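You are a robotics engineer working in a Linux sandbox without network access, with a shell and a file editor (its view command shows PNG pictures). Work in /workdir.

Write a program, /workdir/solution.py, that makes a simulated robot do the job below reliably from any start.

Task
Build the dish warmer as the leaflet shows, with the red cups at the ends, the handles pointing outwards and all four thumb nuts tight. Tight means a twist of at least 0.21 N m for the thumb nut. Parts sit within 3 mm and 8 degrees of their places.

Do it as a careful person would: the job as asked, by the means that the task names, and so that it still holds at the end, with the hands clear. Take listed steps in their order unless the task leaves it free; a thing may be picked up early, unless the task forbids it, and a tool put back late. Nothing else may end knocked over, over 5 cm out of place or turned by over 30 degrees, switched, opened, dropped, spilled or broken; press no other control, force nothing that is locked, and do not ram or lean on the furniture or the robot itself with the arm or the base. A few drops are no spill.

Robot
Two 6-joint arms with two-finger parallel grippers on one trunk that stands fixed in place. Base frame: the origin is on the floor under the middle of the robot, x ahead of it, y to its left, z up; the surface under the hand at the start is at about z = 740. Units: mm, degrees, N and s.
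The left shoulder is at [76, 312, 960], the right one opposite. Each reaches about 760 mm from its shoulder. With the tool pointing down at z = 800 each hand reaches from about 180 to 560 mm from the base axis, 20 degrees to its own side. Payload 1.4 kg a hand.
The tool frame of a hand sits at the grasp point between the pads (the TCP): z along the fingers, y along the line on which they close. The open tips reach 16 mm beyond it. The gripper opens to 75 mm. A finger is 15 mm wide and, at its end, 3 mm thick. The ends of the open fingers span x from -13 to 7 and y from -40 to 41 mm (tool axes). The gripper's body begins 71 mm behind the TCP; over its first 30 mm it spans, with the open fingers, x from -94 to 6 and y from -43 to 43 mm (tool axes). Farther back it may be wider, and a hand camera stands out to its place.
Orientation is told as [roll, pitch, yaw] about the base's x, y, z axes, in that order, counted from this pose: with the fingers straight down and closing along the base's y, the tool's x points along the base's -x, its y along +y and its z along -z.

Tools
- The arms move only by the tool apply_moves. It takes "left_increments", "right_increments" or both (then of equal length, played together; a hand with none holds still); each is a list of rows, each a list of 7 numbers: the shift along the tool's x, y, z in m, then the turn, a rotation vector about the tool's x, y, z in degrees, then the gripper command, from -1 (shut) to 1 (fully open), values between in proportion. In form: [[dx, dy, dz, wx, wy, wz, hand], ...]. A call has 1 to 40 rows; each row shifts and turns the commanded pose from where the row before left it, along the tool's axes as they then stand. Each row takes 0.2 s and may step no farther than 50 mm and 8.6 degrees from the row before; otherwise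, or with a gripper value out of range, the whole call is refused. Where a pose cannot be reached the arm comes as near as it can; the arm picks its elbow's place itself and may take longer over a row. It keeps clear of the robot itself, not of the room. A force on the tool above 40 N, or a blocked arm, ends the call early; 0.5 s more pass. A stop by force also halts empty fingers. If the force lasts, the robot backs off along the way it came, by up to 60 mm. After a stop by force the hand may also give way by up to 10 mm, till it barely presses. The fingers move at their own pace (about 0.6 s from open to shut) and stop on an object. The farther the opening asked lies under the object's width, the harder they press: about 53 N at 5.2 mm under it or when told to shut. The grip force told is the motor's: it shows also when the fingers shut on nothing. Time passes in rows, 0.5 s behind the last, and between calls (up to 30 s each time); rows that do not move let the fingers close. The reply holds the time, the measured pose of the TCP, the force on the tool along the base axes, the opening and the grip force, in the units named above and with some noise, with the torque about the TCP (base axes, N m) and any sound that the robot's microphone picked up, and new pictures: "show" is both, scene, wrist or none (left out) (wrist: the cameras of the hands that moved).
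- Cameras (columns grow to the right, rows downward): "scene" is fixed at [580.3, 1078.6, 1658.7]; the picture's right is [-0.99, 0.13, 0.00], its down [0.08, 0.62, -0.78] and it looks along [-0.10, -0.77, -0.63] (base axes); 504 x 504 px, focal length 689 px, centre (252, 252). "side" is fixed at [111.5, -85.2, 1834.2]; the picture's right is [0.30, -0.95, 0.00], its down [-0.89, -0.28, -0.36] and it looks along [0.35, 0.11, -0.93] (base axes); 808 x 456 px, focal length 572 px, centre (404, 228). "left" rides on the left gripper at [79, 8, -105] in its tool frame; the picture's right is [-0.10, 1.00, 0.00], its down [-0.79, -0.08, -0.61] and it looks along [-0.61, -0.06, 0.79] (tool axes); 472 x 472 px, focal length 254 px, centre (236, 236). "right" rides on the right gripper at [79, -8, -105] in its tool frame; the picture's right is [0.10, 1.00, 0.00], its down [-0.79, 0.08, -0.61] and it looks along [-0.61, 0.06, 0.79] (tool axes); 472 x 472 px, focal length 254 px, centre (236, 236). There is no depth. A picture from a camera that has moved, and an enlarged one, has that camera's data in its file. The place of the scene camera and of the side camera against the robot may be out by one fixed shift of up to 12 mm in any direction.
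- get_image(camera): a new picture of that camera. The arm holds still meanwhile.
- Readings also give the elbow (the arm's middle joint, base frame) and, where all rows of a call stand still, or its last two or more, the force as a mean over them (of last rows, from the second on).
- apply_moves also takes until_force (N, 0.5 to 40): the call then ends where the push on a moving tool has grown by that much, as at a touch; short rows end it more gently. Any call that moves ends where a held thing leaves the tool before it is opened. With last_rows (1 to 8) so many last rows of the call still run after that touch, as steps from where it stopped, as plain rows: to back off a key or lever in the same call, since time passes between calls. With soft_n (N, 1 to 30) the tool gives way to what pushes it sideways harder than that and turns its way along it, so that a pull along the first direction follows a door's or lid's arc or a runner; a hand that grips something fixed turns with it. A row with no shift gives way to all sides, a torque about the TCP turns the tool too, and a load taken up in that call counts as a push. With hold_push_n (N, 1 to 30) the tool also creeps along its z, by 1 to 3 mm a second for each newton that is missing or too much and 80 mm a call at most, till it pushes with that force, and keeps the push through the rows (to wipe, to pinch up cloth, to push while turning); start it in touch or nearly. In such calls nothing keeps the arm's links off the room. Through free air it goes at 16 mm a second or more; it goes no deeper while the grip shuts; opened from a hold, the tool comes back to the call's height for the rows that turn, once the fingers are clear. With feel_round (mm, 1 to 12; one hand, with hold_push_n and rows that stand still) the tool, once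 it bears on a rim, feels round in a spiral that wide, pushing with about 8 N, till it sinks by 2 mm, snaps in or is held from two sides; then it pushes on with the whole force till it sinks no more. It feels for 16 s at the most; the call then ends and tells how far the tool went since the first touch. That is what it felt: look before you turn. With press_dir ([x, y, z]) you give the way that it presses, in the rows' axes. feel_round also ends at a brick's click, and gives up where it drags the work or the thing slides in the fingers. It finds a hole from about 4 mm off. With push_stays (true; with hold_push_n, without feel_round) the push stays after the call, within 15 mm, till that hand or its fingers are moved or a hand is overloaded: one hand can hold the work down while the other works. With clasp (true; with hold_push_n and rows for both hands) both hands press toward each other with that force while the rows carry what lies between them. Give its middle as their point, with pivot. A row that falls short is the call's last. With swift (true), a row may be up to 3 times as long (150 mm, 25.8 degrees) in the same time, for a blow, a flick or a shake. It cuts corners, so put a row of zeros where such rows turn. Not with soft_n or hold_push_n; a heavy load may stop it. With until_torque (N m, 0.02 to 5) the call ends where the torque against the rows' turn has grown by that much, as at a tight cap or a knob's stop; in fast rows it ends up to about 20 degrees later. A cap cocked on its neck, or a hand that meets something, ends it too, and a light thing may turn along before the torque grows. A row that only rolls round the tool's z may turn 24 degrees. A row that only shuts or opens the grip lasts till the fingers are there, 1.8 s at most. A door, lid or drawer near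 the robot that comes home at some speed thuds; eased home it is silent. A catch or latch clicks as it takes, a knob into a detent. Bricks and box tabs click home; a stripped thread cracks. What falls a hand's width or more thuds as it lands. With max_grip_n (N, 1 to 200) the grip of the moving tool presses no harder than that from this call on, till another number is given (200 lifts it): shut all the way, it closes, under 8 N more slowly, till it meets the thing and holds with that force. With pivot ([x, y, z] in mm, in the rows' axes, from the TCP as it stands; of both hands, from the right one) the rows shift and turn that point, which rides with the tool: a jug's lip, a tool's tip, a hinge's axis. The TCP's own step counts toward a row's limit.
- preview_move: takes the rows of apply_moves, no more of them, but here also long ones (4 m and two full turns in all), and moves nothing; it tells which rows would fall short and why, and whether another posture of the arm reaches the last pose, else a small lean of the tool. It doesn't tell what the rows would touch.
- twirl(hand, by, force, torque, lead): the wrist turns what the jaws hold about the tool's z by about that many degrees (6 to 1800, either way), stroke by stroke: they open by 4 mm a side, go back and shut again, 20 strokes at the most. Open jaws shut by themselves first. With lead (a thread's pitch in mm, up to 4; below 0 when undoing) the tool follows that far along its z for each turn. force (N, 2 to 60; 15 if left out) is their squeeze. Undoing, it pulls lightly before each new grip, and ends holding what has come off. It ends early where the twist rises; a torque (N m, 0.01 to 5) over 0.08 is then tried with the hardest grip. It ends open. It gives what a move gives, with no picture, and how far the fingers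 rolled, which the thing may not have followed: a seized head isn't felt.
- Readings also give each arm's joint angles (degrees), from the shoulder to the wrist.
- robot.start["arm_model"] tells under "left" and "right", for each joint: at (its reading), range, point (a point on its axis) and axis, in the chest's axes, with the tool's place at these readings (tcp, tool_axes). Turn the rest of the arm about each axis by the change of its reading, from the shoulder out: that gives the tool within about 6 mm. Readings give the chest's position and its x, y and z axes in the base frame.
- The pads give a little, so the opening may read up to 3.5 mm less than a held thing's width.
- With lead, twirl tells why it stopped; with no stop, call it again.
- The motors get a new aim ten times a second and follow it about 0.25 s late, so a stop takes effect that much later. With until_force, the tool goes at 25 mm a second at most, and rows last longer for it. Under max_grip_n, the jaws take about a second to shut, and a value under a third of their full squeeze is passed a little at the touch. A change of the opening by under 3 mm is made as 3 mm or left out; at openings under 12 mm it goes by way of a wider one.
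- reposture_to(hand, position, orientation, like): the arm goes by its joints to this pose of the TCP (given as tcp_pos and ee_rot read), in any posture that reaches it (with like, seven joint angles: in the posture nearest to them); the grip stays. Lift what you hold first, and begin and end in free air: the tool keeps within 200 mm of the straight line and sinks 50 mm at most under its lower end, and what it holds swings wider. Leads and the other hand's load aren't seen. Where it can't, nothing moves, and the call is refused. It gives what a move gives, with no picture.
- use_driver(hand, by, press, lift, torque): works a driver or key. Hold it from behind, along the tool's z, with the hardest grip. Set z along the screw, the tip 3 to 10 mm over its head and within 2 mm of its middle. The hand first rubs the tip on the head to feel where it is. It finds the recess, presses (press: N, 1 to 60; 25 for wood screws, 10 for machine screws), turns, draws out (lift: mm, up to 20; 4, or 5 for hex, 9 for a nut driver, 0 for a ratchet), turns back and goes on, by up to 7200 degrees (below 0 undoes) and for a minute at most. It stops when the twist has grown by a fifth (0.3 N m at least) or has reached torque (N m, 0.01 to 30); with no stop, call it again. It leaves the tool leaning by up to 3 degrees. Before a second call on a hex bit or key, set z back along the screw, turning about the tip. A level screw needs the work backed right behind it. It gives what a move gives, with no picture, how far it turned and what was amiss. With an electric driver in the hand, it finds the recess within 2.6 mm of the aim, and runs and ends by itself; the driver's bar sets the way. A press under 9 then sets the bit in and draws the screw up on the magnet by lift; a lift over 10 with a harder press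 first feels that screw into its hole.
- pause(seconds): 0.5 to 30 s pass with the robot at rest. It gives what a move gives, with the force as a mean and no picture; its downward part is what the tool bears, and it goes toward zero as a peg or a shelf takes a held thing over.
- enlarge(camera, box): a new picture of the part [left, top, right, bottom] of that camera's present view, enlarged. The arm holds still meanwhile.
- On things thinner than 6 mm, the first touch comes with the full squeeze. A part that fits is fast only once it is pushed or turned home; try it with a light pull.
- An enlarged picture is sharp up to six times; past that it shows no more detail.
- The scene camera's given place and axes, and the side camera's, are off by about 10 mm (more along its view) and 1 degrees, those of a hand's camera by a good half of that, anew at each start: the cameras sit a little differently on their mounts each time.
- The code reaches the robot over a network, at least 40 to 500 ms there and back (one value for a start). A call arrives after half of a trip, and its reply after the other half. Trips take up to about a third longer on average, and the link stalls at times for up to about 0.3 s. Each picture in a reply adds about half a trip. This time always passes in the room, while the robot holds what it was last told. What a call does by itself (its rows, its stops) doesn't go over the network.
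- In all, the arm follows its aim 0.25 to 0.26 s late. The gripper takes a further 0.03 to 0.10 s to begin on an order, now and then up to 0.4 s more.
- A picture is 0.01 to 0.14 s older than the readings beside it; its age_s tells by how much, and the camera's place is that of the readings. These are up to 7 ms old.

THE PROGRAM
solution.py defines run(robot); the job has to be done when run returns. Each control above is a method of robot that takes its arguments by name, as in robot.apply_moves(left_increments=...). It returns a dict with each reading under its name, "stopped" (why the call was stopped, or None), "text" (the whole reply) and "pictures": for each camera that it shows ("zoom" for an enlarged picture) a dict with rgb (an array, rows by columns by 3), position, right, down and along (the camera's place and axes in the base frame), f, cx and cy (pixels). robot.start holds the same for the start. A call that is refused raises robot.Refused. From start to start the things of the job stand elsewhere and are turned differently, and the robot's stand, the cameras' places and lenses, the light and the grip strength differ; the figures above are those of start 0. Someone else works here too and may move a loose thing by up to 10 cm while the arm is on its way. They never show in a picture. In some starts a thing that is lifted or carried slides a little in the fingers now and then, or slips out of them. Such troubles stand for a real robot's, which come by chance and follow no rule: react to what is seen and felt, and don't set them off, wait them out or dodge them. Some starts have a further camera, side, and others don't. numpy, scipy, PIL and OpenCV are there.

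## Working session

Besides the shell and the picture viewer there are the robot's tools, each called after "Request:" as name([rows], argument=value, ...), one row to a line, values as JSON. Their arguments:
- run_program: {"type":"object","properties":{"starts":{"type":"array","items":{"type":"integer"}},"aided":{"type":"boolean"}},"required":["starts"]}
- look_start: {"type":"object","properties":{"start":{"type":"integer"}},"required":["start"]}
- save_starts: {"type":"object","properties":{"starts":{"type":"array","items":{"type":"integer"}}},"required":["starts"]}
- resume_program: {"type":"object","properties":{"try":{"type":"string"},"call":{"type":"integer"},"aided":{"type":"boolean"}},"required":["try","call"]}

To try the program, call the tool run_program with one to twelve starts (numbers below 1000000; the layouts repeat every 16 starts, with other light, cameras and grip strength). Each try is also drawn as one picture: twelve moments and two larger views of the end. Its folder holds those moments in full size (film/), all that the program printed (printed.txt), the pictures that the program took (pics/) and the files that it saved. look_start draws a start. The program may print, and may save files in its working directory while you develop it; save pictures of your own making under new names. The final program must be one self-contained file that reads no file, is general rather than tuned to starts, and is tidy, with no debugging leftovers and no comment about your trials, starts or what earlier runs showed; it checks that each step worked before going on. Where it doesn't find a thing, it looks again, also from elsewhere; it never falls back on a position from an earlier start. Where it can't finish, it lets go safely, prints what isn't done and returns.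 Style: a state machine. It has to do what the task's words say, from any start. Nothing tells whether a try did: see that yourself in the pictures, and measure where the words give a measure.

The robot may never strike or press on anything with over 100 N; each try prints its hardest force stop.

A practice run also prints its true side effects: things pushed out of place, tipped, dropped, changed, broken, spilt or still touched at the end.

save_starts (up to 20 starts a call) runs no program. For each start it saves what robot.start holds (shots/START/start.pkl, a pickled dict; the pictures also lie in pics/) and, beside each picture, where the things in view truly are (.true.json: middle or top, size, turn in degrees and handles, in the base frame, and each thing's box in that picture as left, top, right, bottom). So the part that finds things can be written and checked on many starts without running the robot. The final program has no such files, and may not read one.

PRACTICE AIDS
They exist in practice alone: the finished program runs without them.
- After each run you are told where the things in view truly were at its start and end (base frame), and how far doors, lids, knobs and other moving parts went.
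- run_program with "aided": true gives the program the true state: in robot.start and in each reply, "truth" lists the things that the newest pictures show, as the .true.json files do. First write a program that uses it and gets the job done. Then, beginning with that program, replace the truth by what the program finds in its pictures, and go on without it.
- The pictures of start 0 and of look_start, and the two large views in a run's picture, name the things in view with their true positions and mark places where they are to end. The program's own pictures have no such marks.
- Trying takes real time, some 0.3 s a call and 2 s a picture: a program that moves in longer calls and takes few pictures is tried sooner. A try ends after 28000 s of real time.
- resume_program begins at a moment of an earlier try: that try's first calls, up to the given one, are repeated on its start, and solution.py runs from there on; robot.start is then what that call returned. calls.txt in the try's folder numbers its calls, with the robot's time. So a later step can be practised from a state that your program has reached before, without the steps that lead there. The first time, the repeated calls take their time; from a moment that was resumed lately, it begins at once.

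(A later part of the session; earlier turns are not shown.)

```bash
cd /workdir && cat dev/src/50_move.py dev/src/60_plan.py; cat dev/devlog.py
```

```text
# ---------------------------------------------------------------- free paths and viewpoints

SKY = 75.0    # no loose part stands higher than this over the table

# What the arms keep clear of: the robot's own stand and shoulders, and the leaflet.
WALLS = np.array([hull(corners((-200, -440, 0), (180, 440, 860))),
                  hull(corners((-200, -400, 0), (125, 400, 1400))),
                  hull(corners((750, -330, 0), (900, 330, 1000)))])


def free_path(arm, goal, solids):
    """Postures from here to the goal, raised in the middle as far as it takes."""
    share = np.linspace(0, 1, 31)
    floor = hull(corners((-500, -1000, 0), (1200, 1000, TABLE + SKY - 25)))
    solids = np.concatenate([solids, floor[None]])
    best = None
    for lift in (0, 4, 9, 15, 22, 30, 40):
        bump = lift * np.sin(np.pi * share) ** 0.6
        path = arm.joints + np.outer(share, goal - arm.joints) + np.outer(bump, [0, -1, 0.4, 0, 0, 0])
        tools = arm.tool_at(path)
        room = hand_clearance(tools, max(arm.opening, arm.jaws), solids, 30)
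        if arm.load:
            skin = place(tools @ inv(arm.tool), arm.load.skin)
            room = np.minimum(room, clearance(skin, 0, solids, 30).min(-1))
        wanted = np.minimum(30, np.minimum(room[0] + 150 * share, room[-1] + 150 * (1 - share)))
        spare = (room - wanted).min()
        if best is None or spare > best[0]:
            best = spare, path
        if spare > -2:
            break
    return arm.paced(best[1])


def viewpoints(arm, target, distances, elevations, lowest):
    """Many postures from which the hand's camera has the target in the free part of its view."""
    count = 6000
    azimuth, rise = RANDOM.uniform(0, 360, count), RANDOM.uniform(*elevations, count)
    camera = spin(azimuth) @ spin(-90 - rise, X) @ spin(RANDOM.uniform(-180, 180, count))
    camera = shifted(camera, target)
    camera = camera @ pose(np.outer(-RANDOM.uniform(*distances, count), Z)) @ spin(-22, X)
    tools = camera @ inv(arm.mount)
    joints = arm.joints_for(tools)
    tcp = tools[:, :3, 3]
    good = (arm.room(joints) > 3) & (tools[:, 2, 2] < -0.6) & (tcp[:, 2] > TABLE + lowest)
    good &= tcp[:, 1] * arm.side > -120
    return joints[good][hand_clearance(tools[good], 0, WALLS, 20) > 15]


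def varied(postures, count, known):
    """Some of the postures that differ most from one another and from the known ones."""
    chosen = list(known)
    for _ in range(min(count, len(postures))):
        apart = np.linalg.norm((postures[:, None] - chosen) * [1, 1, 1, 1, 1, 0.5], axis=2).min(1)
        chosen.append(postures[apart.argmax()])
    return sorted(chosen[len(known):], key=lambda joints: joints[5])



# ---------------------------------------------------------------- choosing grasps

SPARE = 14.0      # by how much the fingers open wider than the thing they go for
LOOSE = 8.0       # by how much they open to let it go
TOO_RISKY = 0.6


@dataclass
class Grasps:
    """Poses of the tool in the frame of a thing, with their sites, widths and risks of failing."""
    frames: np.ndarray
    sites: np.ndarray
    widths: np.ndarray
    risks: np.ndarray


@lru_cache(maxsize=None)
def grasps_of(kind):
    rows = []
    signs, pitches = (1,) if kind.round else (1, -1), every(15 if kind is BASE else 7.5)
    for (index, site), sign, pitch in itertools.product(enumerate(kind.sites), signs, pitches):
        axis, start = sign * site.axis, X if site.axis[2] else -Z
        turn = rot(pitch * axis) @ np.c_[np.cross(axis, start), axis, start]
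        tip = 7.0 if abs(turn[2, 2]) > 0.9 else 4.5
        depths = [d for d in (-2, -0.5, 1, 3, 5, 8, 14, 22) if site.height / 2 - 25 < d < site.height - 4]
        for depth in depths[-5:] if site.height else [None]:
            point, risk = site.point, 0.0
            if depth is not None:
                point = point - np.sign(turn[2, 2]) * (site.height / 2 - depth) * Z
                risk = np.exp(-(depth + tip) / 2.5)
            off_centre = 0 if kind.weight else np.linalg.norm(point) / 1500
            rows.append((pose(point - (16 - tip) * turn[:, 2], turn), index, site.width, risk + off_centre))
    return Grasps(*map(np.array, zip(*rows)))


def backed_off(tools):
    """Where the hand waits and looks before it goes down to these poses."""
    return shifted(tools, 22 * Z + 45 * unit(Z - tools[..., :3, 2]))


def stage_risk(arm, tools, openings, solids, scale):
    """The risk of running out of reach or of touching something; scale is the likely error."""
    room = arm.room(arm.joints_for(tools))
    risk = np.where(room > 0, 0.1 * np.exp(-np.maximum(room, 0) / 4), np.inf)
    able = np.isfinite(risk)
    if able.any():
        clear = hand_clearance(tools[able], openings[able], solids, 4 * scale)
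        risk[able] += np.where(clear > 0, 0.3 * (np.exp(-np.maximum(clear, 0) / scale) - np.exp(-4)), np.inf)
    return risk


def risks_of(arm, tools, openings, solids, rises, wanted=True):
    """The risk of coming down to each tool pose from these heights, or from backed off."""
    lean = angle(tools[..., :3, 2], -Z)
    risk = np.where(wanted & (lean < 56), 0.04 * (lean / 45) ** 2, np.inf)
    for mishap in arm.mishaps:
        near = np.linalg.norm(tools[..., :3, 3] - mishap[:3, 3], axis=-1) < 30
        risk += 0.2 * near * np.exp(2 * (np.sum(tools[..., :3, :3] * mishap[:3, :3], (-1, -2)) - 3))
    openings = np.broadcast_to(np.minimum(openings, 75), risk.shape)
    for rise in rises:
        live = np.isfinite(risk)
        if live.any():
            raised = backed_off(tools[live]) if rise is None else shifted(tools[live], rise * Z)
            risk[live] += stage_risk(arm, raised, openings[live], solids, 1.5 if rise == 0 else 2.5)
    return risk


def sight_risk(arm, tools, solids):
    """The risk that the hand's camera misses the held thing or what lies under it."""
    share = np.linspace(0.15, 0.75, 6)
    line = arm.mount[:3, 3] + np.outer(share, 12 * Z - arm.mount[:3, 3])
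    room = clearance(place(tools, line), 24 * share, solids, 0).min(-1)
    cameras = tools @ arm.mount
    foot = tools[:, :3, 3] * [1, 1, 0] + (TABLE + PLATE) * Z
    aside = angle(foot - cameras[:, :3, 3], cameras[:, :3, 2])
    return 0.08 * np.minimum(-room / 6, 1) + 0.15 * np.clip((aside - 34) / 10, 0, 1)


def best_of_alike(risk, tools):
    """For each grasp its least risk over the like poses of the thing, and the tool's pose for it."""
    return risk.min(0), tools[risk.argmin(0), np.arange(risk.shape[1])]


def pick_risks(arm, thing, solids, wanted=True):
    grasps = grasps_of(thing.kind)
    tools = thing.kind.alike(thing.frame)[:, None] @ grasps.frames
    around = solids if thing.kind.round else np.concatenate([solids, thing.solids])
    risk = risks_of(arm, tools, grasps.widths + SPARE, around, (0, 9, 24, None), wanted)
    risk = np.maximum(risk, risks_of(arm, tools, grasps.widths, solids, (0,), np.isfinite(risk)))
    return best_of_alike(risk + grasps.risks, tools)


def put_risks(arm, kind, frame, entry, solids, wanted=True):
    grasps = grasps_of(kind)
    tools = kind.alike(frame)[:, None] @ grasps.frames
    rises = sorted({0, 9, max(9, entry / 2), entry + 25})
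    risk = risks_of(arm, tools, grasps.widths + LOOSE, solids, rises, wanted)
    live = np.isfinite(risk)
    if live.any():
        risk[live] += sight_risk(arm, shifted(tools[live], entry * Z), solids)
    return best_of_alike(risk, tools)


def seat_risks(arm, seat, base, solids):
    """A nut has to be held from straight above, with room in the wrist to turn it."""
    frame, wanted = shifted(base.frame @ seat.frame, seat.drop * Z), True
    if seat.kind is NUT:
        grasps = grasps_of(NUT).frames
        wanted = (grasps[:, 2, 2] < -0.999) & (arm.joints_for(NUT.alike(frame)[:, None] @ grasps)[..., 5] < 40)
    return put_risks(arm, seat.kind, frame, seat.entry - seat.drop, solids, wanted)


@dataclass
class Plan:
    """One hand takes a thing and puts it in its seat, or down where it is better to take."""
    risk: float
    arm: Arm
    thing: Thing
    width: float
    pick: np.ndarray
    put: np.ndarray
    rest: np.ndarray = None    # where the thing is set down, if it does not go to its seat


def join(arm, thing, picks, puts, more=0.0):
    risk = picks[0] + puts[0]
    k = risk.argmin()
    return Plan(risk[k] + more, arm, thing, grasps_of(thing.kind).widths[k], picks[1][k], puts[1][k])


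def free_spots(kind, solids, near):
    """Some places on the bare table to set a thing down, the handiest first."""
    spots = np.array([(x, y, TABLE) for x in range(255, 481, 15) for y in range(-390, 391, 15)], float)
    size = np.hypot(*np.ptp(kind.shape.skin, axis=0)[:2]) / 2 if kind is HANDLE else 28
    room = clearance(spots + 4 * Z, size, solids, 60, -np.inf)
    cost = np.where(room > 12, np.linalg.norm(spots - near, axis=1) - 3 * room - spots[:, 0], np.inf)
    chosen = []
    while np.isfinite(cost.min()) and len(chosen) < 5:
        chosen.append(spots[cost.argmin()])
        cost[np.linalg.norm(spots - chosen[-1], axis=1) < 70] = np.inf
    return chosen


def stagings(kind, solids, near):
    """Poses in which a thing may be set down on the table."""
    spots = free_spots(kind, solids, near)
    for tilt, _ in kind.rests[:1] if kind is NUT else kind.rests:
        rest = next(replace(kind, rests=[(tilt, [0])]).resting())
        for spot, turn in itertools.product(spots, [0] if kind.round and not tilt else every(45)):
            yield shifted(spin(turn) @ rest, spot - TABLE * Z)


def plan_part(arms, things, seat, base, solids_without):
    """The safest way to get one of the things into the seat or, failing that, closer to it."""
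    solids = solids_without(things[0] if len(things) == 1 else None)
    puts = {arm: seat_risks(arm, seat, base, solids) for arm in arms}
    picks = {(arm, thing): pick_risks(arm, thing, solids_without(thing))
             for arm in arms for thing in things}
    best = min((join(arm, thing, pick, puts[arm], max(0, 0.7 - thing.merit))
                for (arm, thing), pick in picks.items()), key=lambda plan: plan.risk)
    if best.risk < 0.35:
        return best
    for frame in stagings(seat.kind, solids, place(base.frame, seat.frame[:3, 3] * [1, 1, 0])):
        staged = Thing(seat.kind, frame)
        later = min(join(arm, staged, pick_risks(arm, staged, solids, np.isfinite(puts[arm][0])),
                         puts[arm]).risk for arm in arms)
        for arm in arms if later + 0.15 < best.risk else ():
            wanted = np.any([np.isfinite(picks[arm, thing][0]) for thing in things], 0)
            down = put_risks(arm, seat.kind, frame, 0, solids, wanted)
            plans = [replace(join(arm, thing, picks[arm, thing], down, later / 2 + 0.15), rest=frame)
                     for thing in things]
            best = min([best] + plans, key=lambda plan: plan.risk)
        if best.risk < 0.45:
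            break
    return best


def plan_down(arm, solids):
    """The safest way to set down what the hand holds, as it holds it."""
    kind, grasp = arm.load.kind, inv(arm.load.frame) @ arm.tool
    frames = np.concatenate([kind.alike(frame) for frame in stagings(kind, solids, arm.tool[:3, 3])])
    risk = risks_of(arm, frames @ grasp, arm.opening + LOOSE, solids, (3, 25))
    best = (risk + angle(frames[:, :3, 2], Z) / 1000).argmin()
    return Plan(risk[best], arm, arm.load, arm.opening, arm.tool, frames[best] @ grasp, frames[best])


def arc_over(arm, nut, press=0.0):
    """Postures a degree apart in which the hand holds a nut from above, in the way that it tightens."""
    joints = arm.joints_for(pose(nut + (13.5 - press) * Z, rot(np.outer(every(1), Z)) @ DOWN))
    joints = joints[np.argsort(joints[:, 5])]
    return max(np.split(joints, np.flatnonzero(arm.room(joints) <= 0)), key=len)[1:]


def underside(thing):
    """Points all over the bottom of the box round a thing, in its frame."""
    low, high = thing.kind.shape.skin.min(0), thing.kind.shape.skin.max(0)
    return np.array([(x, y, low[2]) for x in np.linspace(low[0], high[0], 23)
                     for y in np.linspace(low[1], high[1], 9)])


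def between(start, end, count):
    return nudged(start, np.outer(np.linspace(0, 1, count), gap(start, end)))


def plan_pair(arms, thing, route, solids):
    """The least risk with which both hands carry a thing along a route, and their grasps."""
    grasps, risks = grasps_of(thing.kind), []
    for arm in arms:
        risk = risks_of(arm, thing.frame @ grasps.frames, grasps.widths + SPARE,
                        np.concatenate([solids, thing.solids]), (0, 9, 24, None)) + grasps.risks
        later = risks_of(arm, route[:, None] @ grasps.frames, grasps.widths + LOOSE, solids, (0,),
                         np.isfinite(risk))
        last = risks_of(arm, route[-1] @ grasps.frames, grasps.widths + LOOSE, solids, (45,),
                        np.isfinite(risk))
        risks.append(risk + later.max(0) + last / 2)
    best = np.inf, None
    for sites in itertools.permutations(range(len(thing.kind.sites)), 2):
        a, b = (thing.kind.sites[k].point[:2] for k in sites)
        if np.linalg.norm(a - b) > 200:
            lopsided = abs(a[0] * b[1] - a[1] * b[0]) / np.linalg.norm(a - b) * thing.kind.weight / 1000
            chosen = [np.where(grasps.sites == k, risk, np.inf) for k, risk in zip(sites, risks)]
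            risk = sum(r.min() for r in chosen) + 3 * lopsided
            if risk < best[0]:
                frames = [grasps.frames[r.argmin()] for r in chosen]
                if hands_apart(route @ frames[0], route @ frames[1]):
                    best = risk, dict(zip(arms, frames))
    return best


def hands_apart(left, right):
    """Whether the hands keep clear of each other and the arms stay uncrossed."""
    balls = hand_balls()[:24]
    apart = np.linalg.norm(place(left, balls[:, :3])[:, None] - place(right, balls[:, :3])[:, :, None], axis=-1)
    return (apart - balls[:, 3] - balls[:, 3:4]).min() > 30 and (left - right)[:, 1, 3].min() > 0


def plan_shift(arms, thing, goals, solids):
    """A route on which both hands take a thing to one of the goals, or part of the way there."""
    points, best = underside(thing), (np.inf, None, None)

    def room(frames):
        return clearance(place(frames, points), 0, solids, 40, -np.inf).min(-1)

    goals, costs = map(np.array, zip(*goals))
    costs = costs + 0.5 * np.exp(-room(shifted(goals, 4 * Z)) / 10)
    sides = np.sign(np.array([gap(thing.frame, goal)[5] for goal in goals]))
    for share in (1, 0.6, 0.35):
        for goal in [goals[np.where(sides == side, costs, np.inf).argmin()] for side in set(sides)]:
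            goal = nudged(thing.frame, share * gap(thing.frame, goal))
            for height in (8, 40, 75):
                route = shifted(between(thing.frame, goal, 9), height * Z)
                needed = min(8, room(route[:1])[0] - 1)
                if room(shifted(route, -4 * Z)).min() > needed - 4 and room(shifted(goal[None], 4 * Z)) > 4:
                    route = np.concatenate([route, goal[None]])
                    risk, holds = plan_pair(arms, thing, route, solids)
                    best = min(best, (risk + height / 400, holds, route), key=lambda plan: plan[0])
                    break
        if best[0] < 2 * TOO_RISKY:
            break
    return best

# ---- dev only: logging, pictures, checkpoints
import pickle, time, sys, os, types
np.set_printoptions(precision=2, suppress=True, linewidth=250)
LOG = open('log.txt', 'w', buffering=1); SHOTS = open('shots.pkl', 'wb'); TEXT = open('text.txt', 'w', buffering=1); DEV = dict(calls=0, shots=0, time=0)
def log(*a): print(*['%.2f' % x if isinstance(x, float) else x for x in a], file=LOG)
def keep(view, **k):
    return dict(rgb=cv2.imencode('.png', view.rgb)[1], f=view.f, cx=view.centre[0] + .5, cy=view.centre[1] + .5, camera=view.camera, screens=view.screens, **k)
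def shot(view, kind=None, frame=None, screens=NOTHING, tag=''):
    pickle.dump(keep(view, kind=kind and kind.name, frame=frame, more=screens.astype(np.float32), tag=tag, call=DEV['calls']), SHOTS); SHOTS.flush(); DEV['shots'] += 1
    return '#%d' % (DEV['shots'] - 1)
def called(rig, name, arguments, reply):
    DEV['calls'] += 1; DEV['time'] = reply.get('time', DEV['time'])
    if 'left_tcp_pos' in reply: rig.last = {k: v for k, v in reply.items() if k not in ('pictures', 'truth')}
    rest = [l for l in reply['text'].split('\n') if not l.startswith(('left_', 'right_', 'chest', 'time'))]
    if name not in ('enlarge', 'get_image'): TEXT.write('%d %s %s\n' % (DEV['calls'], name, rest))
    if name == 'twirl' or reply.get('stopped'): log('    !!', name, reply.get('stopped'), '|', ' '.join(l for l in reply['text'].split('\n') if not l.startswith(('left_', 'right_', 'chest', 'time')))[:400])
    for k in reply:
        if 'sound' in k or 'heard' in k: log('    !! sound', k, reply[k])
ALLKINDS = lambda: [BASE] + PARTS + BOARDS
class P(pickle.Pickler):
    def persistent_id(self, o):
        if isinstance(o, Kind): return 'K%d' % ALLKINDS().index(o)
        if isinstance(o, type) and globals().get(o.__name__) is o and o.__module__ == __name__: return 'C' + o.__name__
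        if o is DEV.get('robot'): return 'R'
        if o is DEV['robot'].Refused: return 'X'
        if isinstance(o, State): return 'S' + o.name
    def reducer_override(self, o):
        if not isinstance(o, type) and type(o).__module__ == __name__ and hasattr(o, '__dict__') and not callable(o):
            return object.__new__, (type(o),), {k: v for k, v in o.__dict__.items() if k not in ('views',)}
        return NotImplemented
class U(pickle.Unpickler):
    def persistent_load(self, p):
        return ALLKINDS()[int(p[1:])] if p[0] == 'K' else globals()[p[1:]] if p[0] == 'C' else State[p[1:]] if p[0] == 'S' else DEV['robot'].Refused if p == 'X' else DEV['robot']
def checkpoint(job, state):
    DEV['robot'] = job.rig.robot
    log('==', state.name, 'call', DEV['calls'], 't', DEV['time'], 'cpu', time.process_time())
    if state.name in ('CHOOSE', 'FIT', 'TIGHTEN', 'SURVEY'):
        with open('state%04d.pkl' % DEV['calls'], 'wb') as f: P(f).dump((job, state, DEV['calls']))
def resumed(robot):
    DEV['robot'] = robot
    if robot.start.get('time', 0) > 0.5:
        job, state, DEV['calls'] = U(open(open('/workdir/dev/resume.txt').read().strip(), 'rb')).load()
        for a in job.arms: a.__dict__.setdefault('mishaps', [])
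        for k in ('lost', 'origin'): job.__dict__.setdefault(k, None)
        for a in job.arms: a.posture = list(robot.start[a.hand + '_joint angles']) if a.hand + '_joint angles' in robot.start else getattr(a, 'posture', None)
        job.troubles = Setback, robot.Refused
        fresh = seats(); job.todo = fresh[len(fresh) - len(job.todo):]; job.filled = fresh[:len(job.filled)]
        return job, state
    return Job(robot), State.CALIBRATE
MOVES = open('moves.pkl', 'wb')
def record(arm, before, path, free):
    pickle.dump(dict(hand=arm.hand, before=before, path=path, free=free, way=arm.way, command=arm.command, joints=arm.joints, sag=arm.sag(arm.joints), call=DEV['calls']), MOVES); MOVES.flush()
```

Request:
run_program(starts=[15,19])

```text
start 15: the program ran to its end; ended at 759 s after 431 calls; force stops 0; side effects: dw grid is still touched; picture: runs/031_start15/film.png
truly, at the start (base frame, mm): warmer base middle [491.0, -52.0, 792.0], turned -88.0 degrees; top grid middle [647.0, -48.0, 746.0], turned -92.0 degrees; candle cup middle [464.0, 320.0, 758.0], turned -90.0 degrees; tea light middle [530.0, 433.0, 754.0], turned 75.0 degrees; candle cup middle [442.0, 434.0, 756.0], turned -152.0 degrees; tea light middle [561.0, 332.0, 756.0], turned 47.0 degrees; candle cup middle [396.0, 167.0, 750.0], turned -125.0 degrees; tea light middle [536.0, 250.0, 756.0], turned -90.0 degrees; candle cup middle [393.0, 249.0, 750.0], turned -108.0 degrees; tea light middle [536.0, 194.0, 756.0], turned -4.0 degrees; china pillar middle [664.0, 343.0, 749.0], turned -95.0 degrees; china pillar middle [527.0, 383.0, 775.0], turned 3.0 degrees; china pillar middle [645.0, 273.0, 767.0], turned 58.0 degrees; china pillar middle [642.0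, 169.0, 767.0], turned -138.0 degrees; wooden handle middle [599.0, -267.0, 756.0], turned 88.0 degrees; wooden handle middle [601.0, -387.0, 756.0], turned 82.0 degrees
truly, at the end (base frame, mm): warmer base middle [341.0, -32.0, 792.0], turned -89.0 degrees; top grid middle [340.0, -33.0, 820.0], turned -89.0 degrees; candle cup middle [351.0, 58.0, 764.0], turned 53.0 degrees; tea light middle [355.0, -122.0, 774.0], turned -42.0 degrees; candle cup middle [352.0, -3.0, 764.0], turned 141.0 degrees; tea light middle [354.0, -63.0, 774.0], turned -16.0 degrees; candle cup middle [354.0, -63.0, 764.0], turned 59.0 degrees; tea light middle [352.0, 59.0, 774.0], turned 55.0 degrees; candle cup middle [356.0, -122.0, 764.0], turned 150.0 degrees; tea light middle [352.0, -4.0, 774.0], turned 161.0 degrees; china pillar middle [300.0, -179.0, 781.0], turned 135.0 degrees; china pillar middle [382.0, 114.0, 781.0], turned -36.0 degrees; china pillar middle [291.0, 112.0, 781.0], turned 113.0 degrees; china pillar middle [389.0, -176.0, 781.0], turned -173.0 degrees; wooden handle middle [599.0, -267.0, 756.0], turned 88.0 degrees; wooden handle middle [601.0, -387.0, 756.0], turned 82.0 degrees

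start 19: the program ran to its end; ended at 816 s after 446 calls; force stops 0; side effects: dw grid is still touched; picture: runs/031_start19/film.png
truly, at the start (base frame, mm): warmer base middle [462.0, 48.0, 792.0], turned -106.0 degrees; top grid middle [656.0, 67.0, 746.0], turned -88.0 degrees; candle cup middle [364.0, 343.0, 750.0], turned 104.0 degrees; tea light middle [527.0, 522.0, 756.0], turned -84.0 degrees; candle cup middle [464.0, 490.0, 758.0], turned -90.0 degrees; tea light middle [536.0, 420.0, 756.0], turned -90.0 degrees; candle cup middle [436.0, 285.0, 758.0], turned -88.0 degrees; tea light middle [536.0, 350.0, 756.0], turned -90.0 degrees; candle cup middle [464.0, 350.0, 758.0], turned -90.0 degrees; tea light middle [644.0, 370.0, 748.0], turned 81.0 degrees; china pillar middle [632.0, 532.0, 767.0], turned 92.0 degrees; china pillar middle [602.0, 455.0, 775.0], turned 103.0 degrees; china pillar middle [642.0, 280.0, 767.0], turned 85.0 degrees; china pillar middle [596.0, 374.0, 775.0], turned 115.0 degrees; wooden handle middle [558.0, -186.0, 756.0], turned -90.0 degrees; wooden handle middle [558.0, -279.0, 756.0], turned -90.0 degrees
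truly, at the end (base frame, mm): warmer base middle [338.0, -2.0, 792.0], turned -91.0 degrees; top grid middle [337.0, -2.0, 818.0], turned -91.0 degrees; candle cup middle [351.0, 89.0, 764.0], turned -25.0 degrees; tea light middle [349.0, -32.0, 774.0], turned 46.0 degrees; candle cup middle [350.0, -32.0, 764.0], turned -161.0 degrees; tea light middle [349.0, 29.0, 774.0], turned -149.0 degrees; candle cup middle [349.0, 28.0, 764.0], turned -120.0 degrees; tea light middle [351.0, 89.0, 774.0], turned -111.0 degrees; candle cup middle [349.0, -91.0, 764.0], turned 46.0 degrees; tea light middle [349.0, -92.0, 774.0], turned 99.0 degrees; china pillar middle [291.0, -147.0, 781.0], turned -5.0 degrees; china pillar middle [295.0, 143.0, 781.0], turned -45.0 degrees; china pillar middle [382.0, -147.0, 781.0], turned 41.0 degrees; china pillar middle [384.0, 143.0, 781.0], turned 15.0 degrees; wooden handle middle [558.0, -185.0, 756.0], turned -90.0 degrees; wooden handle middle [558.0, -278.0, 756.0], turned -90.0 degrees
```

```bash
cd /workdir && tail -40 runs/031_start15/log.txt | cut -c1-260; echo; tail -40 runs/031_start19/log.txt | cut -c1-260
```

```text
    in hand [   2.27 -145.25   14.8 ] [-0.49  0.01 -0.87]
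    track base sup 0.84 seen 0.22 [-0.85 -0.53 -0.02  0.04  0.06 -0.23] #210
    offset [-0.4  -2.6  40.34] tilt 1.05
    track grid sup 0.88 seen 0.36 [ 0.06 -0.04  0.04  0.04 -0.14  0.02] #211
    in hand [  1.9  145.09  15.53] [-0.37  0.   -0.93]
    track base sup 0.87 seen 0.25 [ 0.96 -0.65 -0.08  0.    0.07 -0.23] #212
    offset [-0.9  -3.21 40.39] tilt 0.51
    left 1 free miss [-2.3   0.8  -0.46 -0.31  0.92  0.14] lead [ 0.51 -0.26  0.56 -1.52  1.83 -0.21] F [4.1, -0.2, 0.1] w 21.60
    right 1 free miss [-1.12  1.   -0.57 -0.03  0.49  0.49] lead [-0.39  0.39 -1.05 -1.22  1.15 -0.52] F [-7.5, -2.7, -3.3] w 21.60
    track grid sup 0.79 seen 0.40 [ 0.11 -0.02  0.01 -0.02 -0.02 -0.  ] #213
    in hand [   2.23 -145.26   14.81] [-0.49  0.01 -0.87]
    track base sup 0.83 seen 0.22 [-0.73 -0.22  0.43  0.05 -0.   -0.22] #214
    offset [-0.94 -2.38 39.82] tilt 1.00
    track grid sup 0.87 seen 0.36 [ 0.03  0.    0.28  0.14 -0.2   0.01] #215
    in hand [  1.83 145.09  15.44] [-0.36 -0.   -0.93]
    track base sup 0.87 seen 0.25 [ 0.83 -0.54 -0.33 -0.09  0.04 -0.14] #216
    offset [-1.38 -1.7  39.94] tilt 0.26
    left 8 touch miss [ 2.75  0.28  1.42  0.07 -0.39 -0.1 ] lead [ 0.46  0.67  0.78 -0.69  0.86 -0.38] F [0.6, -0.2, 1.6] w 21.60
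    right 8 touch miss [ 1.26  0.6   0.17  0.07 -0.35  0.03] lead [-0.29  0.69  0.48 -0.45  0.81  0.81] F [-0.5, 0.8, 1.4] w 21.60
    track grid sup 0.79 seen 0.39 [ 0.12  0.06 -0.   -0.    0.03  0.02] #217
    in hand [   2.2  -145.23   14.82] [-0.49  0.01 -0.87]
    track base sup 0.86 seen 0.19 [-0.28  0.26 -0.37  0.06  0.09 -0.08] #218
    offset [-0.13  3.07 28.21] tilt 0.35
    track grid sup 0.86 seen 0.36 [-0.21  0.04  0.92  0.36 -0.71  0.08] #219
    in hand [  1.68 145.1   15.15] [-0.35 -0.   -0.94]
    track base sup 0.85 seen 0.22 [-0.13 -0.05 -0.29 -0.01  0.07 -0.16] #220
    offset [-0.7   1.89 26.92] tilt 1.15
    left 4 touch miss [ 2.5  -1.35  3.69 -0.05 -0.83 -0.22] lead [ 0.11  1.14  0.75 -0.71 -1.14  1.08] F [2.1, 0.5, 4.6] w 21.60
    right 4 touch miss [-0.43  1.   -2.08  0.48 -0.04 -0.08] lead [-0.21  0.58  0.08 -0.04 -0.48  0.62] F [0.6, -0.2, -1.4] w 21.60
    down [1.36 2.86 4.67] [-1.19 -0.4  -1.08]
CRASH Traceback (most recent call last):
  File "solution.py", line 2253, in run
    state = steps[state]()
  File "solution.py", line 2099, in fit_part
    self.plan = replace(self.plan, arm=arms[0])
                ~~~~~~~^^^^^^^^^^^^^^^^^^^^^^^^
    raise TypeError("replace() should be called on dataclass instances")
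TypeError: replace() should be called on dataclass instances


    in hand [  35.72 -145.03   -0.53] [-0.36  0.01 -0.93]
    track base sup 0.88 seen 0.19 [ 0.63  0.31  0.09  0.11 -0.22 -0.03] #197
    offset [ 0.6 -2.7 38. ] tilt 0.66
    track grid sup 0.90 seen 0.38 [ 0.04  0.02  0.07  0.06 -0.08  0.05] #198
    in hand [-36.79 144.86  25.59] [-0.25  0.   -0.97]
    track base sup 0.88 seen 0.35 [-0.63 -0.19  0.01  0.04  0.25  0.09] #199
    offset [ 0.35 -2.39 38.63] tilt 0.63
    left 1 free miss [-2.36 -1.28 -1.78 -0.3   0.49 -0.36] lead [-0.11 -1.58 -1.57  0.74  1.47  0.87] F [-0.9, 1.9, -5.4] w 21.70
    right 1 free miss [-0.91 -0.5  -1.43 -0.06  0.33 -0.28] lead [ 0.06 -1.42 -1.39 -0.81  0.93 -1.04] F [-1.1, -1.4, -5.1] w 21.70
    track grid sup 0.87 seen 0.30 [-0.34  0.05  0.15 -0.   -0.   -0.08] #200
    in hand [  35.83 -145.01   -0.59] [-0.36  0.01 -0.93]
    track base sup 0.85 seen 0.19 [-0.22 -1.06  0.48 -0.02 -0.24 -0.08] #201
    offset [ 0.41 -2.33 38.33] tilt 0.64
    track grid sup 0.90 seen 0.38 [0.02 0.01 0.02 0.04 0.02 0.02] #202
    in hand [-36.8  144.87  25.58] [-0.25  0.   -0.97]
    track base sup 0.91 seen 0.34 [ 1.27 -0.49  0.5   0.07 -0.02 -0.  ] #203
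    offset [ 0.06 -1.99 38.69] tilt 0.35
    left 8 touch miss [-1.47 -0.74 -0.01 -0.08  0.45 -0.06] lead [ 0.16  0.66  0.7  -1.3   1.18  0.68] F [1.3, 0.3, 1.7] w 21.70
    right 8 touch miss [ 0.81 -0.51 -0.48 -0.37 -0.15 -0.06] lead [-0.3   0.5   0.64 -0.77 -0.43 -0.84] F [0.7, -0.1, 0.9] w 21.70
    track grid sup 0.85 seen 0.30 [-0.57  0.13  0.29 -0.25 -0.39 -0.23] #204
    in hand [  35.99 -144.93   -0.69] [-0.36  0.01 -0.93]
    track base sup 0.86 seen 0.18 [-1.43 -0.32 -0.59  0.09  0.09 -0.12] #205
    offset [ 0.45 -0.45 26.81] tilt 0.33
    track grid sup 0.91 seen 0.38 [-0.18  0.07  0.51  0.19  0.1   0.04] #206
    in hand [-36.86 144.9   25.41] [-0.25  0.   -0.97]
    track base sup 0.90 seen 0.30 [-0.2  -0.36 -0.76 -0.01  0.18 -0.03] #207
    offset [ 0.32  1.08 26.59] tilt 0.35
    left 3 touch miss [-0.3  -0.59  0.92  0.04  0.39 -0.06] lead [ 0.21  0.62  1.05 -1.57  1.08  0.78] F [0.7, 1.9, 1.5] w 21.70
    right 3 touch miss [ 0.22  1.01 -0.66 -0.19  0.1  -0.  ] lead [-0.21  0.34  0.85 -0.91 -1.03 -0.19] F [2.2, 0.2, 0.5] w 21.70
    down [ 0.59 -0.5   1.9 ] [-0.93  0.15  0.34]
CRASH Traceback (most recent call last):
  File "solution.py", line 2253, in run
    state = steps[state]()
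  File "solution.py", line 2099, in fit_part
    self.plan = replace(self.plan, arm=arms[0])
                ~~~~~~~^^^^^^^^^^^^^^^^^^^^^^^^
    raise TypeError("replace() should be called on dataclass instances")
TypeError: replace() should be called on dataclass instances
```

```bash
cd /workdir && for r in 031_start15 031_start19; do grep -n -E "SETBACK|^==|checked|plan " runs/$r/log.txt | grep -B3 -A6 SETBACK | cut -c1-200; echo; grep "^==" runs/$r/log.txt | tail -4; done
```

```text
625:  plan pillar left 0.23 direct [678. 329. 750.] lean 45/45 put [ 305. -181.  817.]
626:== PICK call 333 t 577.20 cpu 52.79
636:== FIT call 341 t 590.80 cpu 52.95
642:SETBACK the base is not where it was
643:== RECOVER call 344 t 595.90 cpu 53.22
645:== CHOOSE call 347 t 600.20 cpu 53.23
646:== SEARCH call 347 t 600.20 cpu 53.23
656:== CHOOSE call 356 t 627.40 cpu 58.64
657:== SET_DOWN call 356 t 627.40 cpu 58.66
663:== CHOOSE call 363 t 643.10 cpu 58.76
--
706:== CHOOSE call 385 t 682.90 cpu 59.90
707:== CHOOSE call 385 t 682.90 cpu 59.90
708:== LIFT_GRID call 385 t 682.90 cpu 59.90
722:SETBACK the fingers have missed the grid
723:== RECOVER call 393 t 697.20 cpu 60.27
726:== CHOOSE call 401 t 708.20 cpu 60.29
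727:== SEARCH call 401 t 708.20 cpu 60.30
733:== CHOOSE call 406 t 722.00 cpu 63.70
734:== LIFT_GRID call 406 t 722.00 cpu 63.70
750:== FIT call 416 t 748.30 cpu 63.97

== SEARCH call 401 t 708.20 cpu 60.30
== CHOOSE call 406 t 722.00 cpu 63.70
== LIFT_GRID call 406 t 722.00 cpu 63.70
== FIT call 416 t 748.30 cpu 63.97
361:== CHOOSE call 227 t 414.30 cpu 40.51
362:  plan tea light left 0.29 direct [648. 369. 748.] lean 30/30 put [348. -90. 792.]
363:== PICK call 227 t 414.30 cpu 40.68
367:SETBACK an arm has not got where it was sent
368:== RECOVER call 230 t 421.60 cpu 40.86
370:== CHOOSE call 235 t 429.00 cpu 40.87
371:  plan tea light left 0.51 direct [648. 369. 748.] lean 30/30 put [354. -90. 792.]
372:== PICK call 235 t 429.00 cpu 41.74
380:SETBACK the fingers have missed the tea light
381:== RECOVER call 242 t 441.30 cpu 41.92
383:== CHOOSE call 247 t 448.00 cpu 41.93
384:== SEARCH call 247 t 448.00 cpu 41.94
389:== CHOOSE call 251 t 455.10 cpu 42.10
390:  plan tea light left 0.68 direct [659. 369. 748.] lean 30/30 put [346. -97. 792.]
391:== PICK call 251 t 455.10 cpu 42.92
--
643:== LIFT_GRID call 377 t 689.10 cpu 49.92
672:== CHOOSE call 395 t 723.40 cpu 50.35
673:== LIFT_GRID call 395 t 723.40 cpu 50.35
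686:SETBACK the grid has slipped out of the hand
687:== RECOVER call 404 t 743.10 cpu 50.65
692:== CHOOSE call 416 t 763.20 cpu 50.70
693:== SEARCH call 416 t 763.20 cpu 50.70
699:== CHOOSE call 421 t 776.50 cpu 53.00
700:== LIFT_GRID call 421 t 776.50 cpu 53.00
717:== FIT call 431 t 801.40 cpu 53.33

== SEARCH call 416 t 763.20 cpu 50.70
== CHOOSE call 421 t 776.50 cpu 53.00
== LIFT_GRID call 421 t 776.50 cpu 53.00
== FIT call 431 t 801.40 cpu 53.33
```

```bash
cd /workdir && sed -n 625,662p runs/031_start15/log.txt | cut -c1-230; echo ...; sed -n 706,750p runs/031_start15/log.txt | cut -c1-230
```

```text
  plan pillar left 0.23 direct [678. 329. 750.] lean 45/45 put [ 305. -181.  817.]
== PICK call 333 t 577.20 cpu 52.79
    left 15 free miss [-1.31 -0.33 -3.09 -0.07  0.2   0.09] lead [-0.27  1.05  0.32 -0.42 -0.92 -0.92] F [0.4, -0.8, 3.1] w 33.90
    track pillar sup 0.79 seen 1.00 [ 2.95 -2.23  0.67 -0.07 -0.63 -0.6 ] #173
    left 5 free miss [-5.24 -0.23 -3.73 -0.13  0.82 -0.04] lead [ 0.28  1.49 -0.25 -0.87 -0.77 -0.78] F [-2.1, 1.5, 2.9] w 33.90
    left 2 touch miss [-3.11  1.44 -0.54  0.25  0.47  0.48] lead [ 0.03  1.66 -1.74 -0.95  0.35 -0.12] F [-9.6, 0.0, 3.8] w 33.90
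    left 1 touch miss [-1.55  1.35  1.17  0.07 -0.01  0.23] lead [ 0.35  1.74 -1.75  0.92 -1.   -0.04] F [-10.2, -0.3, 3.9] w 33.90
    gripped [17.4] 20
    left 6 free miss [-1.26 -0.92 -3.85  0.1   0.09 -0.03] lead [-0.37 -2.08  0.1   1.41 -1.02 -0.79] F [9.8, 0.8, -2.3] w 17.40
    track pillar sup 0.81 seen 0.70 [ 1.91  0.05 -0.02 -0.05 -0.28 -0.2 ] #174
    in hand [-16.79  -0.19  30.63] [-0.71 -0.01  0.71]
== FIT call 341 t 590.80 cpu 52.95
    left 18 free miss [ 0.77  0.49 -1.52  0.61 -0.58  0.02] lead [ 0.2   1.16 -0.76  0.35 -1.71  0.89] F [-9.1, 7.3, -2.0] w 17.40
    track pillar sup 0.92 seen 0.53 [ 0.67  0.41  0.38  0.85 -1.16  0.04] #175
    in hand [-17.12  -0.43  30.14] [-0.72 -0.02  0.69]
    track base sup 0.41 seen 0.06 [-0.95 -0.41  0.23 -0.07  0.04  2.03] #176
    track base sup 0.45 seen 0.09 [-1.01 12.36  0.42  0.03 -0.28 -0.51] #177
SETBACK the base is not where it was
== RECOVER call 344 t 595.90 cpu 53.22
    left 6 touch miss [-1.39 -4.29 -6.96  0.33  0.32 -0.23] lead [-0.7  -0.12 -0.04  0.79 -0.9  -1.11] F [-8.2, 4.6, -2.7] w 17.40
== CHOOSE call 347 t 600.20 cpu 53.23
== SEARCH call 347 t 600.20 cpu 53.23
    left 17 free miss [ 4.58  2.77 -0.64  0.64 -1.23 -0.12] lead [-0.2  -0.86  0.66  0.55  0.91 -0.63] F [5.7, 2.1, 1.6] w 17.40
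    right 20 free miss [ 1.07 -1.14 -1.37 -0.38  0.13 -0.3 ] lead [ 0.35 -0.99  0.81 -0.76 -1.19 -0.87] F [4.7, 1.0, 1.5] w 0.00
  searched base [(np.float64(0.53), array([347., -99., 738.]), 0)]
    right 7 free miss [-0.96  0.54 -0.15  0.54 -0.05 -0.01] lead [ 0.15  1.49 -1.69  1.33  1.07  0.7 ] F [-2.0, -7.9, -3.7] w 0.00
  searched base []
    right 35 free miss [-0.   -0.23 -0.38 -0.46 -0.22 -0.05] lead [-0.46 -0.47  0.65 -0.73 -1.42  0.67] F [3.5, 1.0, 1.5] w 0.00
  searched base [(np.float64(0.62), array([346., -41., 739.]), 0)]
    right 9 free miss [-0.7   1.22  0.39  0.36 -0.04  0.15] lead [ 0.12  1.18 -1.26  1.03  1.01  0.83] F [-2.7, -7.1, -2.8] w 0.00
  searched base [(np.float64(0.66), array([345., -40., 740.]), 0)]
== CHOOSE call 356 t 627.40 cpu 58.64
== SET_DOWN call 356 t 627.40 cpu 58.66
    right 12 free miss [-0.48 -1.5  -0.99  0.22 -0.13 -0.54] lead [ 0.31 -1.07  0.58  0.92 -0.62 -0.79] F [4.8, -3.0, 1.7] w 0.00
    left 13 free miss [-1.5  -0.34 -2.98 -0.5   0.35  0.38] lead [ 0.42  0.61  0.72 -0.74  1.42  0.63] F [0.7, 0.0, 2.1] w 17.40
    track pillar sup 0.81 seen 0.55 [-0.14  0.15 -0.32 -0.6  -0.1   0.33] #182
    left 6 touch miss [-1.86  2.18  1.94  0.81  0.5  -0.05] lead [ 0.24  1.21  0.75 -1.53  0.11 -0.06] F [0.6, 0.4, 5.6] w 17.40
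    left 4 free miss [ 1.77  0.1   1.52 -0.06 -0.76  0.1 ] lead [ 0.05 -1.05 -1.26  1.13 -0.01 -0.08] F [-1.2, 0.3, -3.6] w 27.40
...
== CHOOSE call 385 t 682.90 cpu 59.90
== CHOOSE call 385 t 682.90 cpu 59.90
== LIFT_GRID call 385 t 682.90 cpu 59.90
  grid risk inf
  haul 0.58 [574.55 -55.43 746.  ] 88.73 height 8.00
    left 11 free miss [ 1.22  3.01  1.35 -0.06 -0.17  0.37] lead [ 0.05  1.49 -1.3   0.85  0.8   0.75] F [-10.0, 5.3, 0.6] w 35.80
    right 12 free miss [-2.38  2.74 -0.75 -0.02  0.19  0.41] lead [-0.06  1.66 -1.94 -0.49  0.94  0.89] F [-11.9, -2.6, -0.1] w 36.10
    track grid sup 0.80 seen 0.44 [ 0.9  -0.15 -0.67  0.07 -1.13  0.14] #195
    track grid sup 0.88 seen 0.45 [ 0.64 -1.68 -0.2  -0.33 -1.19 -0.11] #196
    left 5 free miss [-7.7   1.51 -5.47  0.48  1.58 -0.13] lead [-0.34  1.7  -0.49 -1.64 -0.71 -0.89] F [-9.5, 4.3, 3.2] w 35.80
    right 5 free miss [-1.29  0.8   2.44  0.05 -0.1   0.25] lead [-0.31  2.1  -0.34 -0.39 -0.75 -0.66] F [2.0, 0.1, 2.6] w 36.10
    left 3 touch miss [ 2.32 -1.    5.84  0.08 -0.6  -0.01] lead [-0.32  1.64 -0.67 -0.96  0.6  -0.63] F [-7.4, 2.5, 2.1] w 35.80
    right 3 touch miss [ 0.85  0.74  4.18 -0.04 -0.31  0.01] lead [-0.09  1.74 -1.07 -0.93  0.75  0.77] F [-14.2, -2.8, 1.7] w 36.10
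    left 2 touch miss [ 0.75 -2.24  3.82 -0.18 -0.17 -0.2 ] lead [-0.12  1.52  1.11 -1.15 -0.75  0.79] F [-0.5, -0.3, 3.1] w 35.80
    right 2 touch miss [ 2.5   1.5   2.87  0.2  -0.72  0.06] lead [-0.32  1.58  0.6  -0.2  -0.82 -0.06] F [2.9, 0.0, 2.8] w 36.10
    gripped [0.0, 0.0] 22
SETBACK the fingers have missed the grid
== RECOVER call 393 t 697.20 cpu 60.27
    left 7 touch miss [ 2.51 -0.08  4.33 -0.24 -0.66  0.37] lead [ 0.27 -1.89  1.03  0.86  0.6   0.58] F [11.5, -4.0, -2.0] w 8.10
    right 7 touch miss [ 3.33 -0.43  4.08  0.12 -1.22 -0.29] lead [ 0.29 -1.42 -1.82  1.98  0.66  0.64] F [4.8, 0.1, -2.5] w 8.10
== CHOOSE call 401 t 708.20 cpu 60.29
== SEARCH call 401 t 708.20 cpu 60.30
    left 15 free miss [ 0.06 -1.96  3.58  0.09 -0.41 -0.3 ] lead [-0.57 -0.42  1.01  0.24 -0.75 -0.83] F [5.0, 1.7, 1.9] w 8.10
    right 16 free miss [-0.08  1.08 -0.63 -0.36  0.19  0.05] lead [-0.48 -1.74  1.01 -1.13 -1.25 -0.8 ] F [7.6, 1.1, 0.1] w 0.00
  searched grid [(np.float64(0.64), array([585., -56., 747.]), 1)]
    right 10 free miss [-2.01  5.14  1.3   0.94 -0.07  0.36] lead [-0.18  1.22 -0.49  0.8   1.39  0.59] F [-0.1, -0.6, 1.5] w 0.00
  searched grid [(np.float64(0.78), array([586., -54., 747.]), 0)]
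== CHOOSE call 406 t 722.00 cpu 63.70
== LIFT_GRID call 406 t 722.00 cpu 63.70
  grid risk 0.35
    right 23 free miss [ 0.07 -0.03  1.13 -0.04  0.12  0.06] lead [-0.31 -1.07  1.04  0.39 -0.97  0.79] F [4.6, -1.5, 2.3] w 0.00
    left 13 free miss [-3.2  -2.67 -1.73  0.17  0.4  -0.37] lead [-0.15  1.22 -1.31 -0.97  0.87  0.79] F [-9.6, 4.1, -0.4] w 36.10
    right 11 free miss [0.05 1.8  0.67 0.03 0.3  0.36] lead [ 0.09  0.87 -0.21 -1.57  1.03  0.96] F [-10.0, -2.0, -0.4] w 36.10
    track grid sup 0.82 seen 0.45 [ 0.96  1.49 -1.31 -0.08 -1.04  0.16] #199
    track grid sup 0.88 seen 0.45 [ 0.33 -1.09 -1.83 -0.35 -1.18 -0.12] #200
    left 5 free miss [-2.52 -1.1   0.11 -0.14  0.27 -0.61] lead [-0.34  1.69  0.   -0.6  -0.41 -0.45] F [1.5, -0.5, 2.5] w 36.10
    right 5 free miss [-0.35  0.91  1.29 -0.06  0.1   0.11] lead [-0.36  1.33  0.92 -1.16  0.83  0.01] F [0.1, 1.0, 2.7] w 36.10
    left 2 touch miss [ 0.4  -1.17  1.5  -0.18 -0.11 -0.11] lead [-0.29  1.41 -1.01 -0.8   1.    0.79] F [-6.8, 2.9, 2.3] w 36.10
    right 2 touch miss [ 0.28  1.26  3.01  0.03 -0.1   0.15] lead [-0.36  1.56  0.87 -1.11  0.02  0.02] F [-0.3, 0.1, 3.1] w 36.10
    left 1 touch miss [ 0.46 -1.23  1.93 -0.1  -0.32 -0.05] lead [-0.35  1.56  0.52 -0.54  0.82 -0.04] F [2.1, -1.6, 2.8] w 36.10
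    right 1 touch miss [-0.31  1.46  1.92  0.03 -0.1   0.15] lead [-0.4   1.58  0.56 -0.82  0.01 -0.01] F [-0.1, 1.1, 2.0] w 36.10
    gripped [21.6, 21.6] 22
    left 19 touch miss [ 0.57 -2.54 -2.26 -0.24  0.55 -0.81] lead [ 0.32 -1.97  0.82  0.94  1.87  1.42] F [6.2, -4.8, -1.5] w 21.60
    right 19 touch miss [-3.32  0.09 -2.2   0.    0.83 -0.39] lead [ 0.12 -1.36  0.34  0.16  1.03  0.21] F [3.9, 1.0, -2.7] w 21.60
== FIT call 416 t 748.30 cpu 63.97
```

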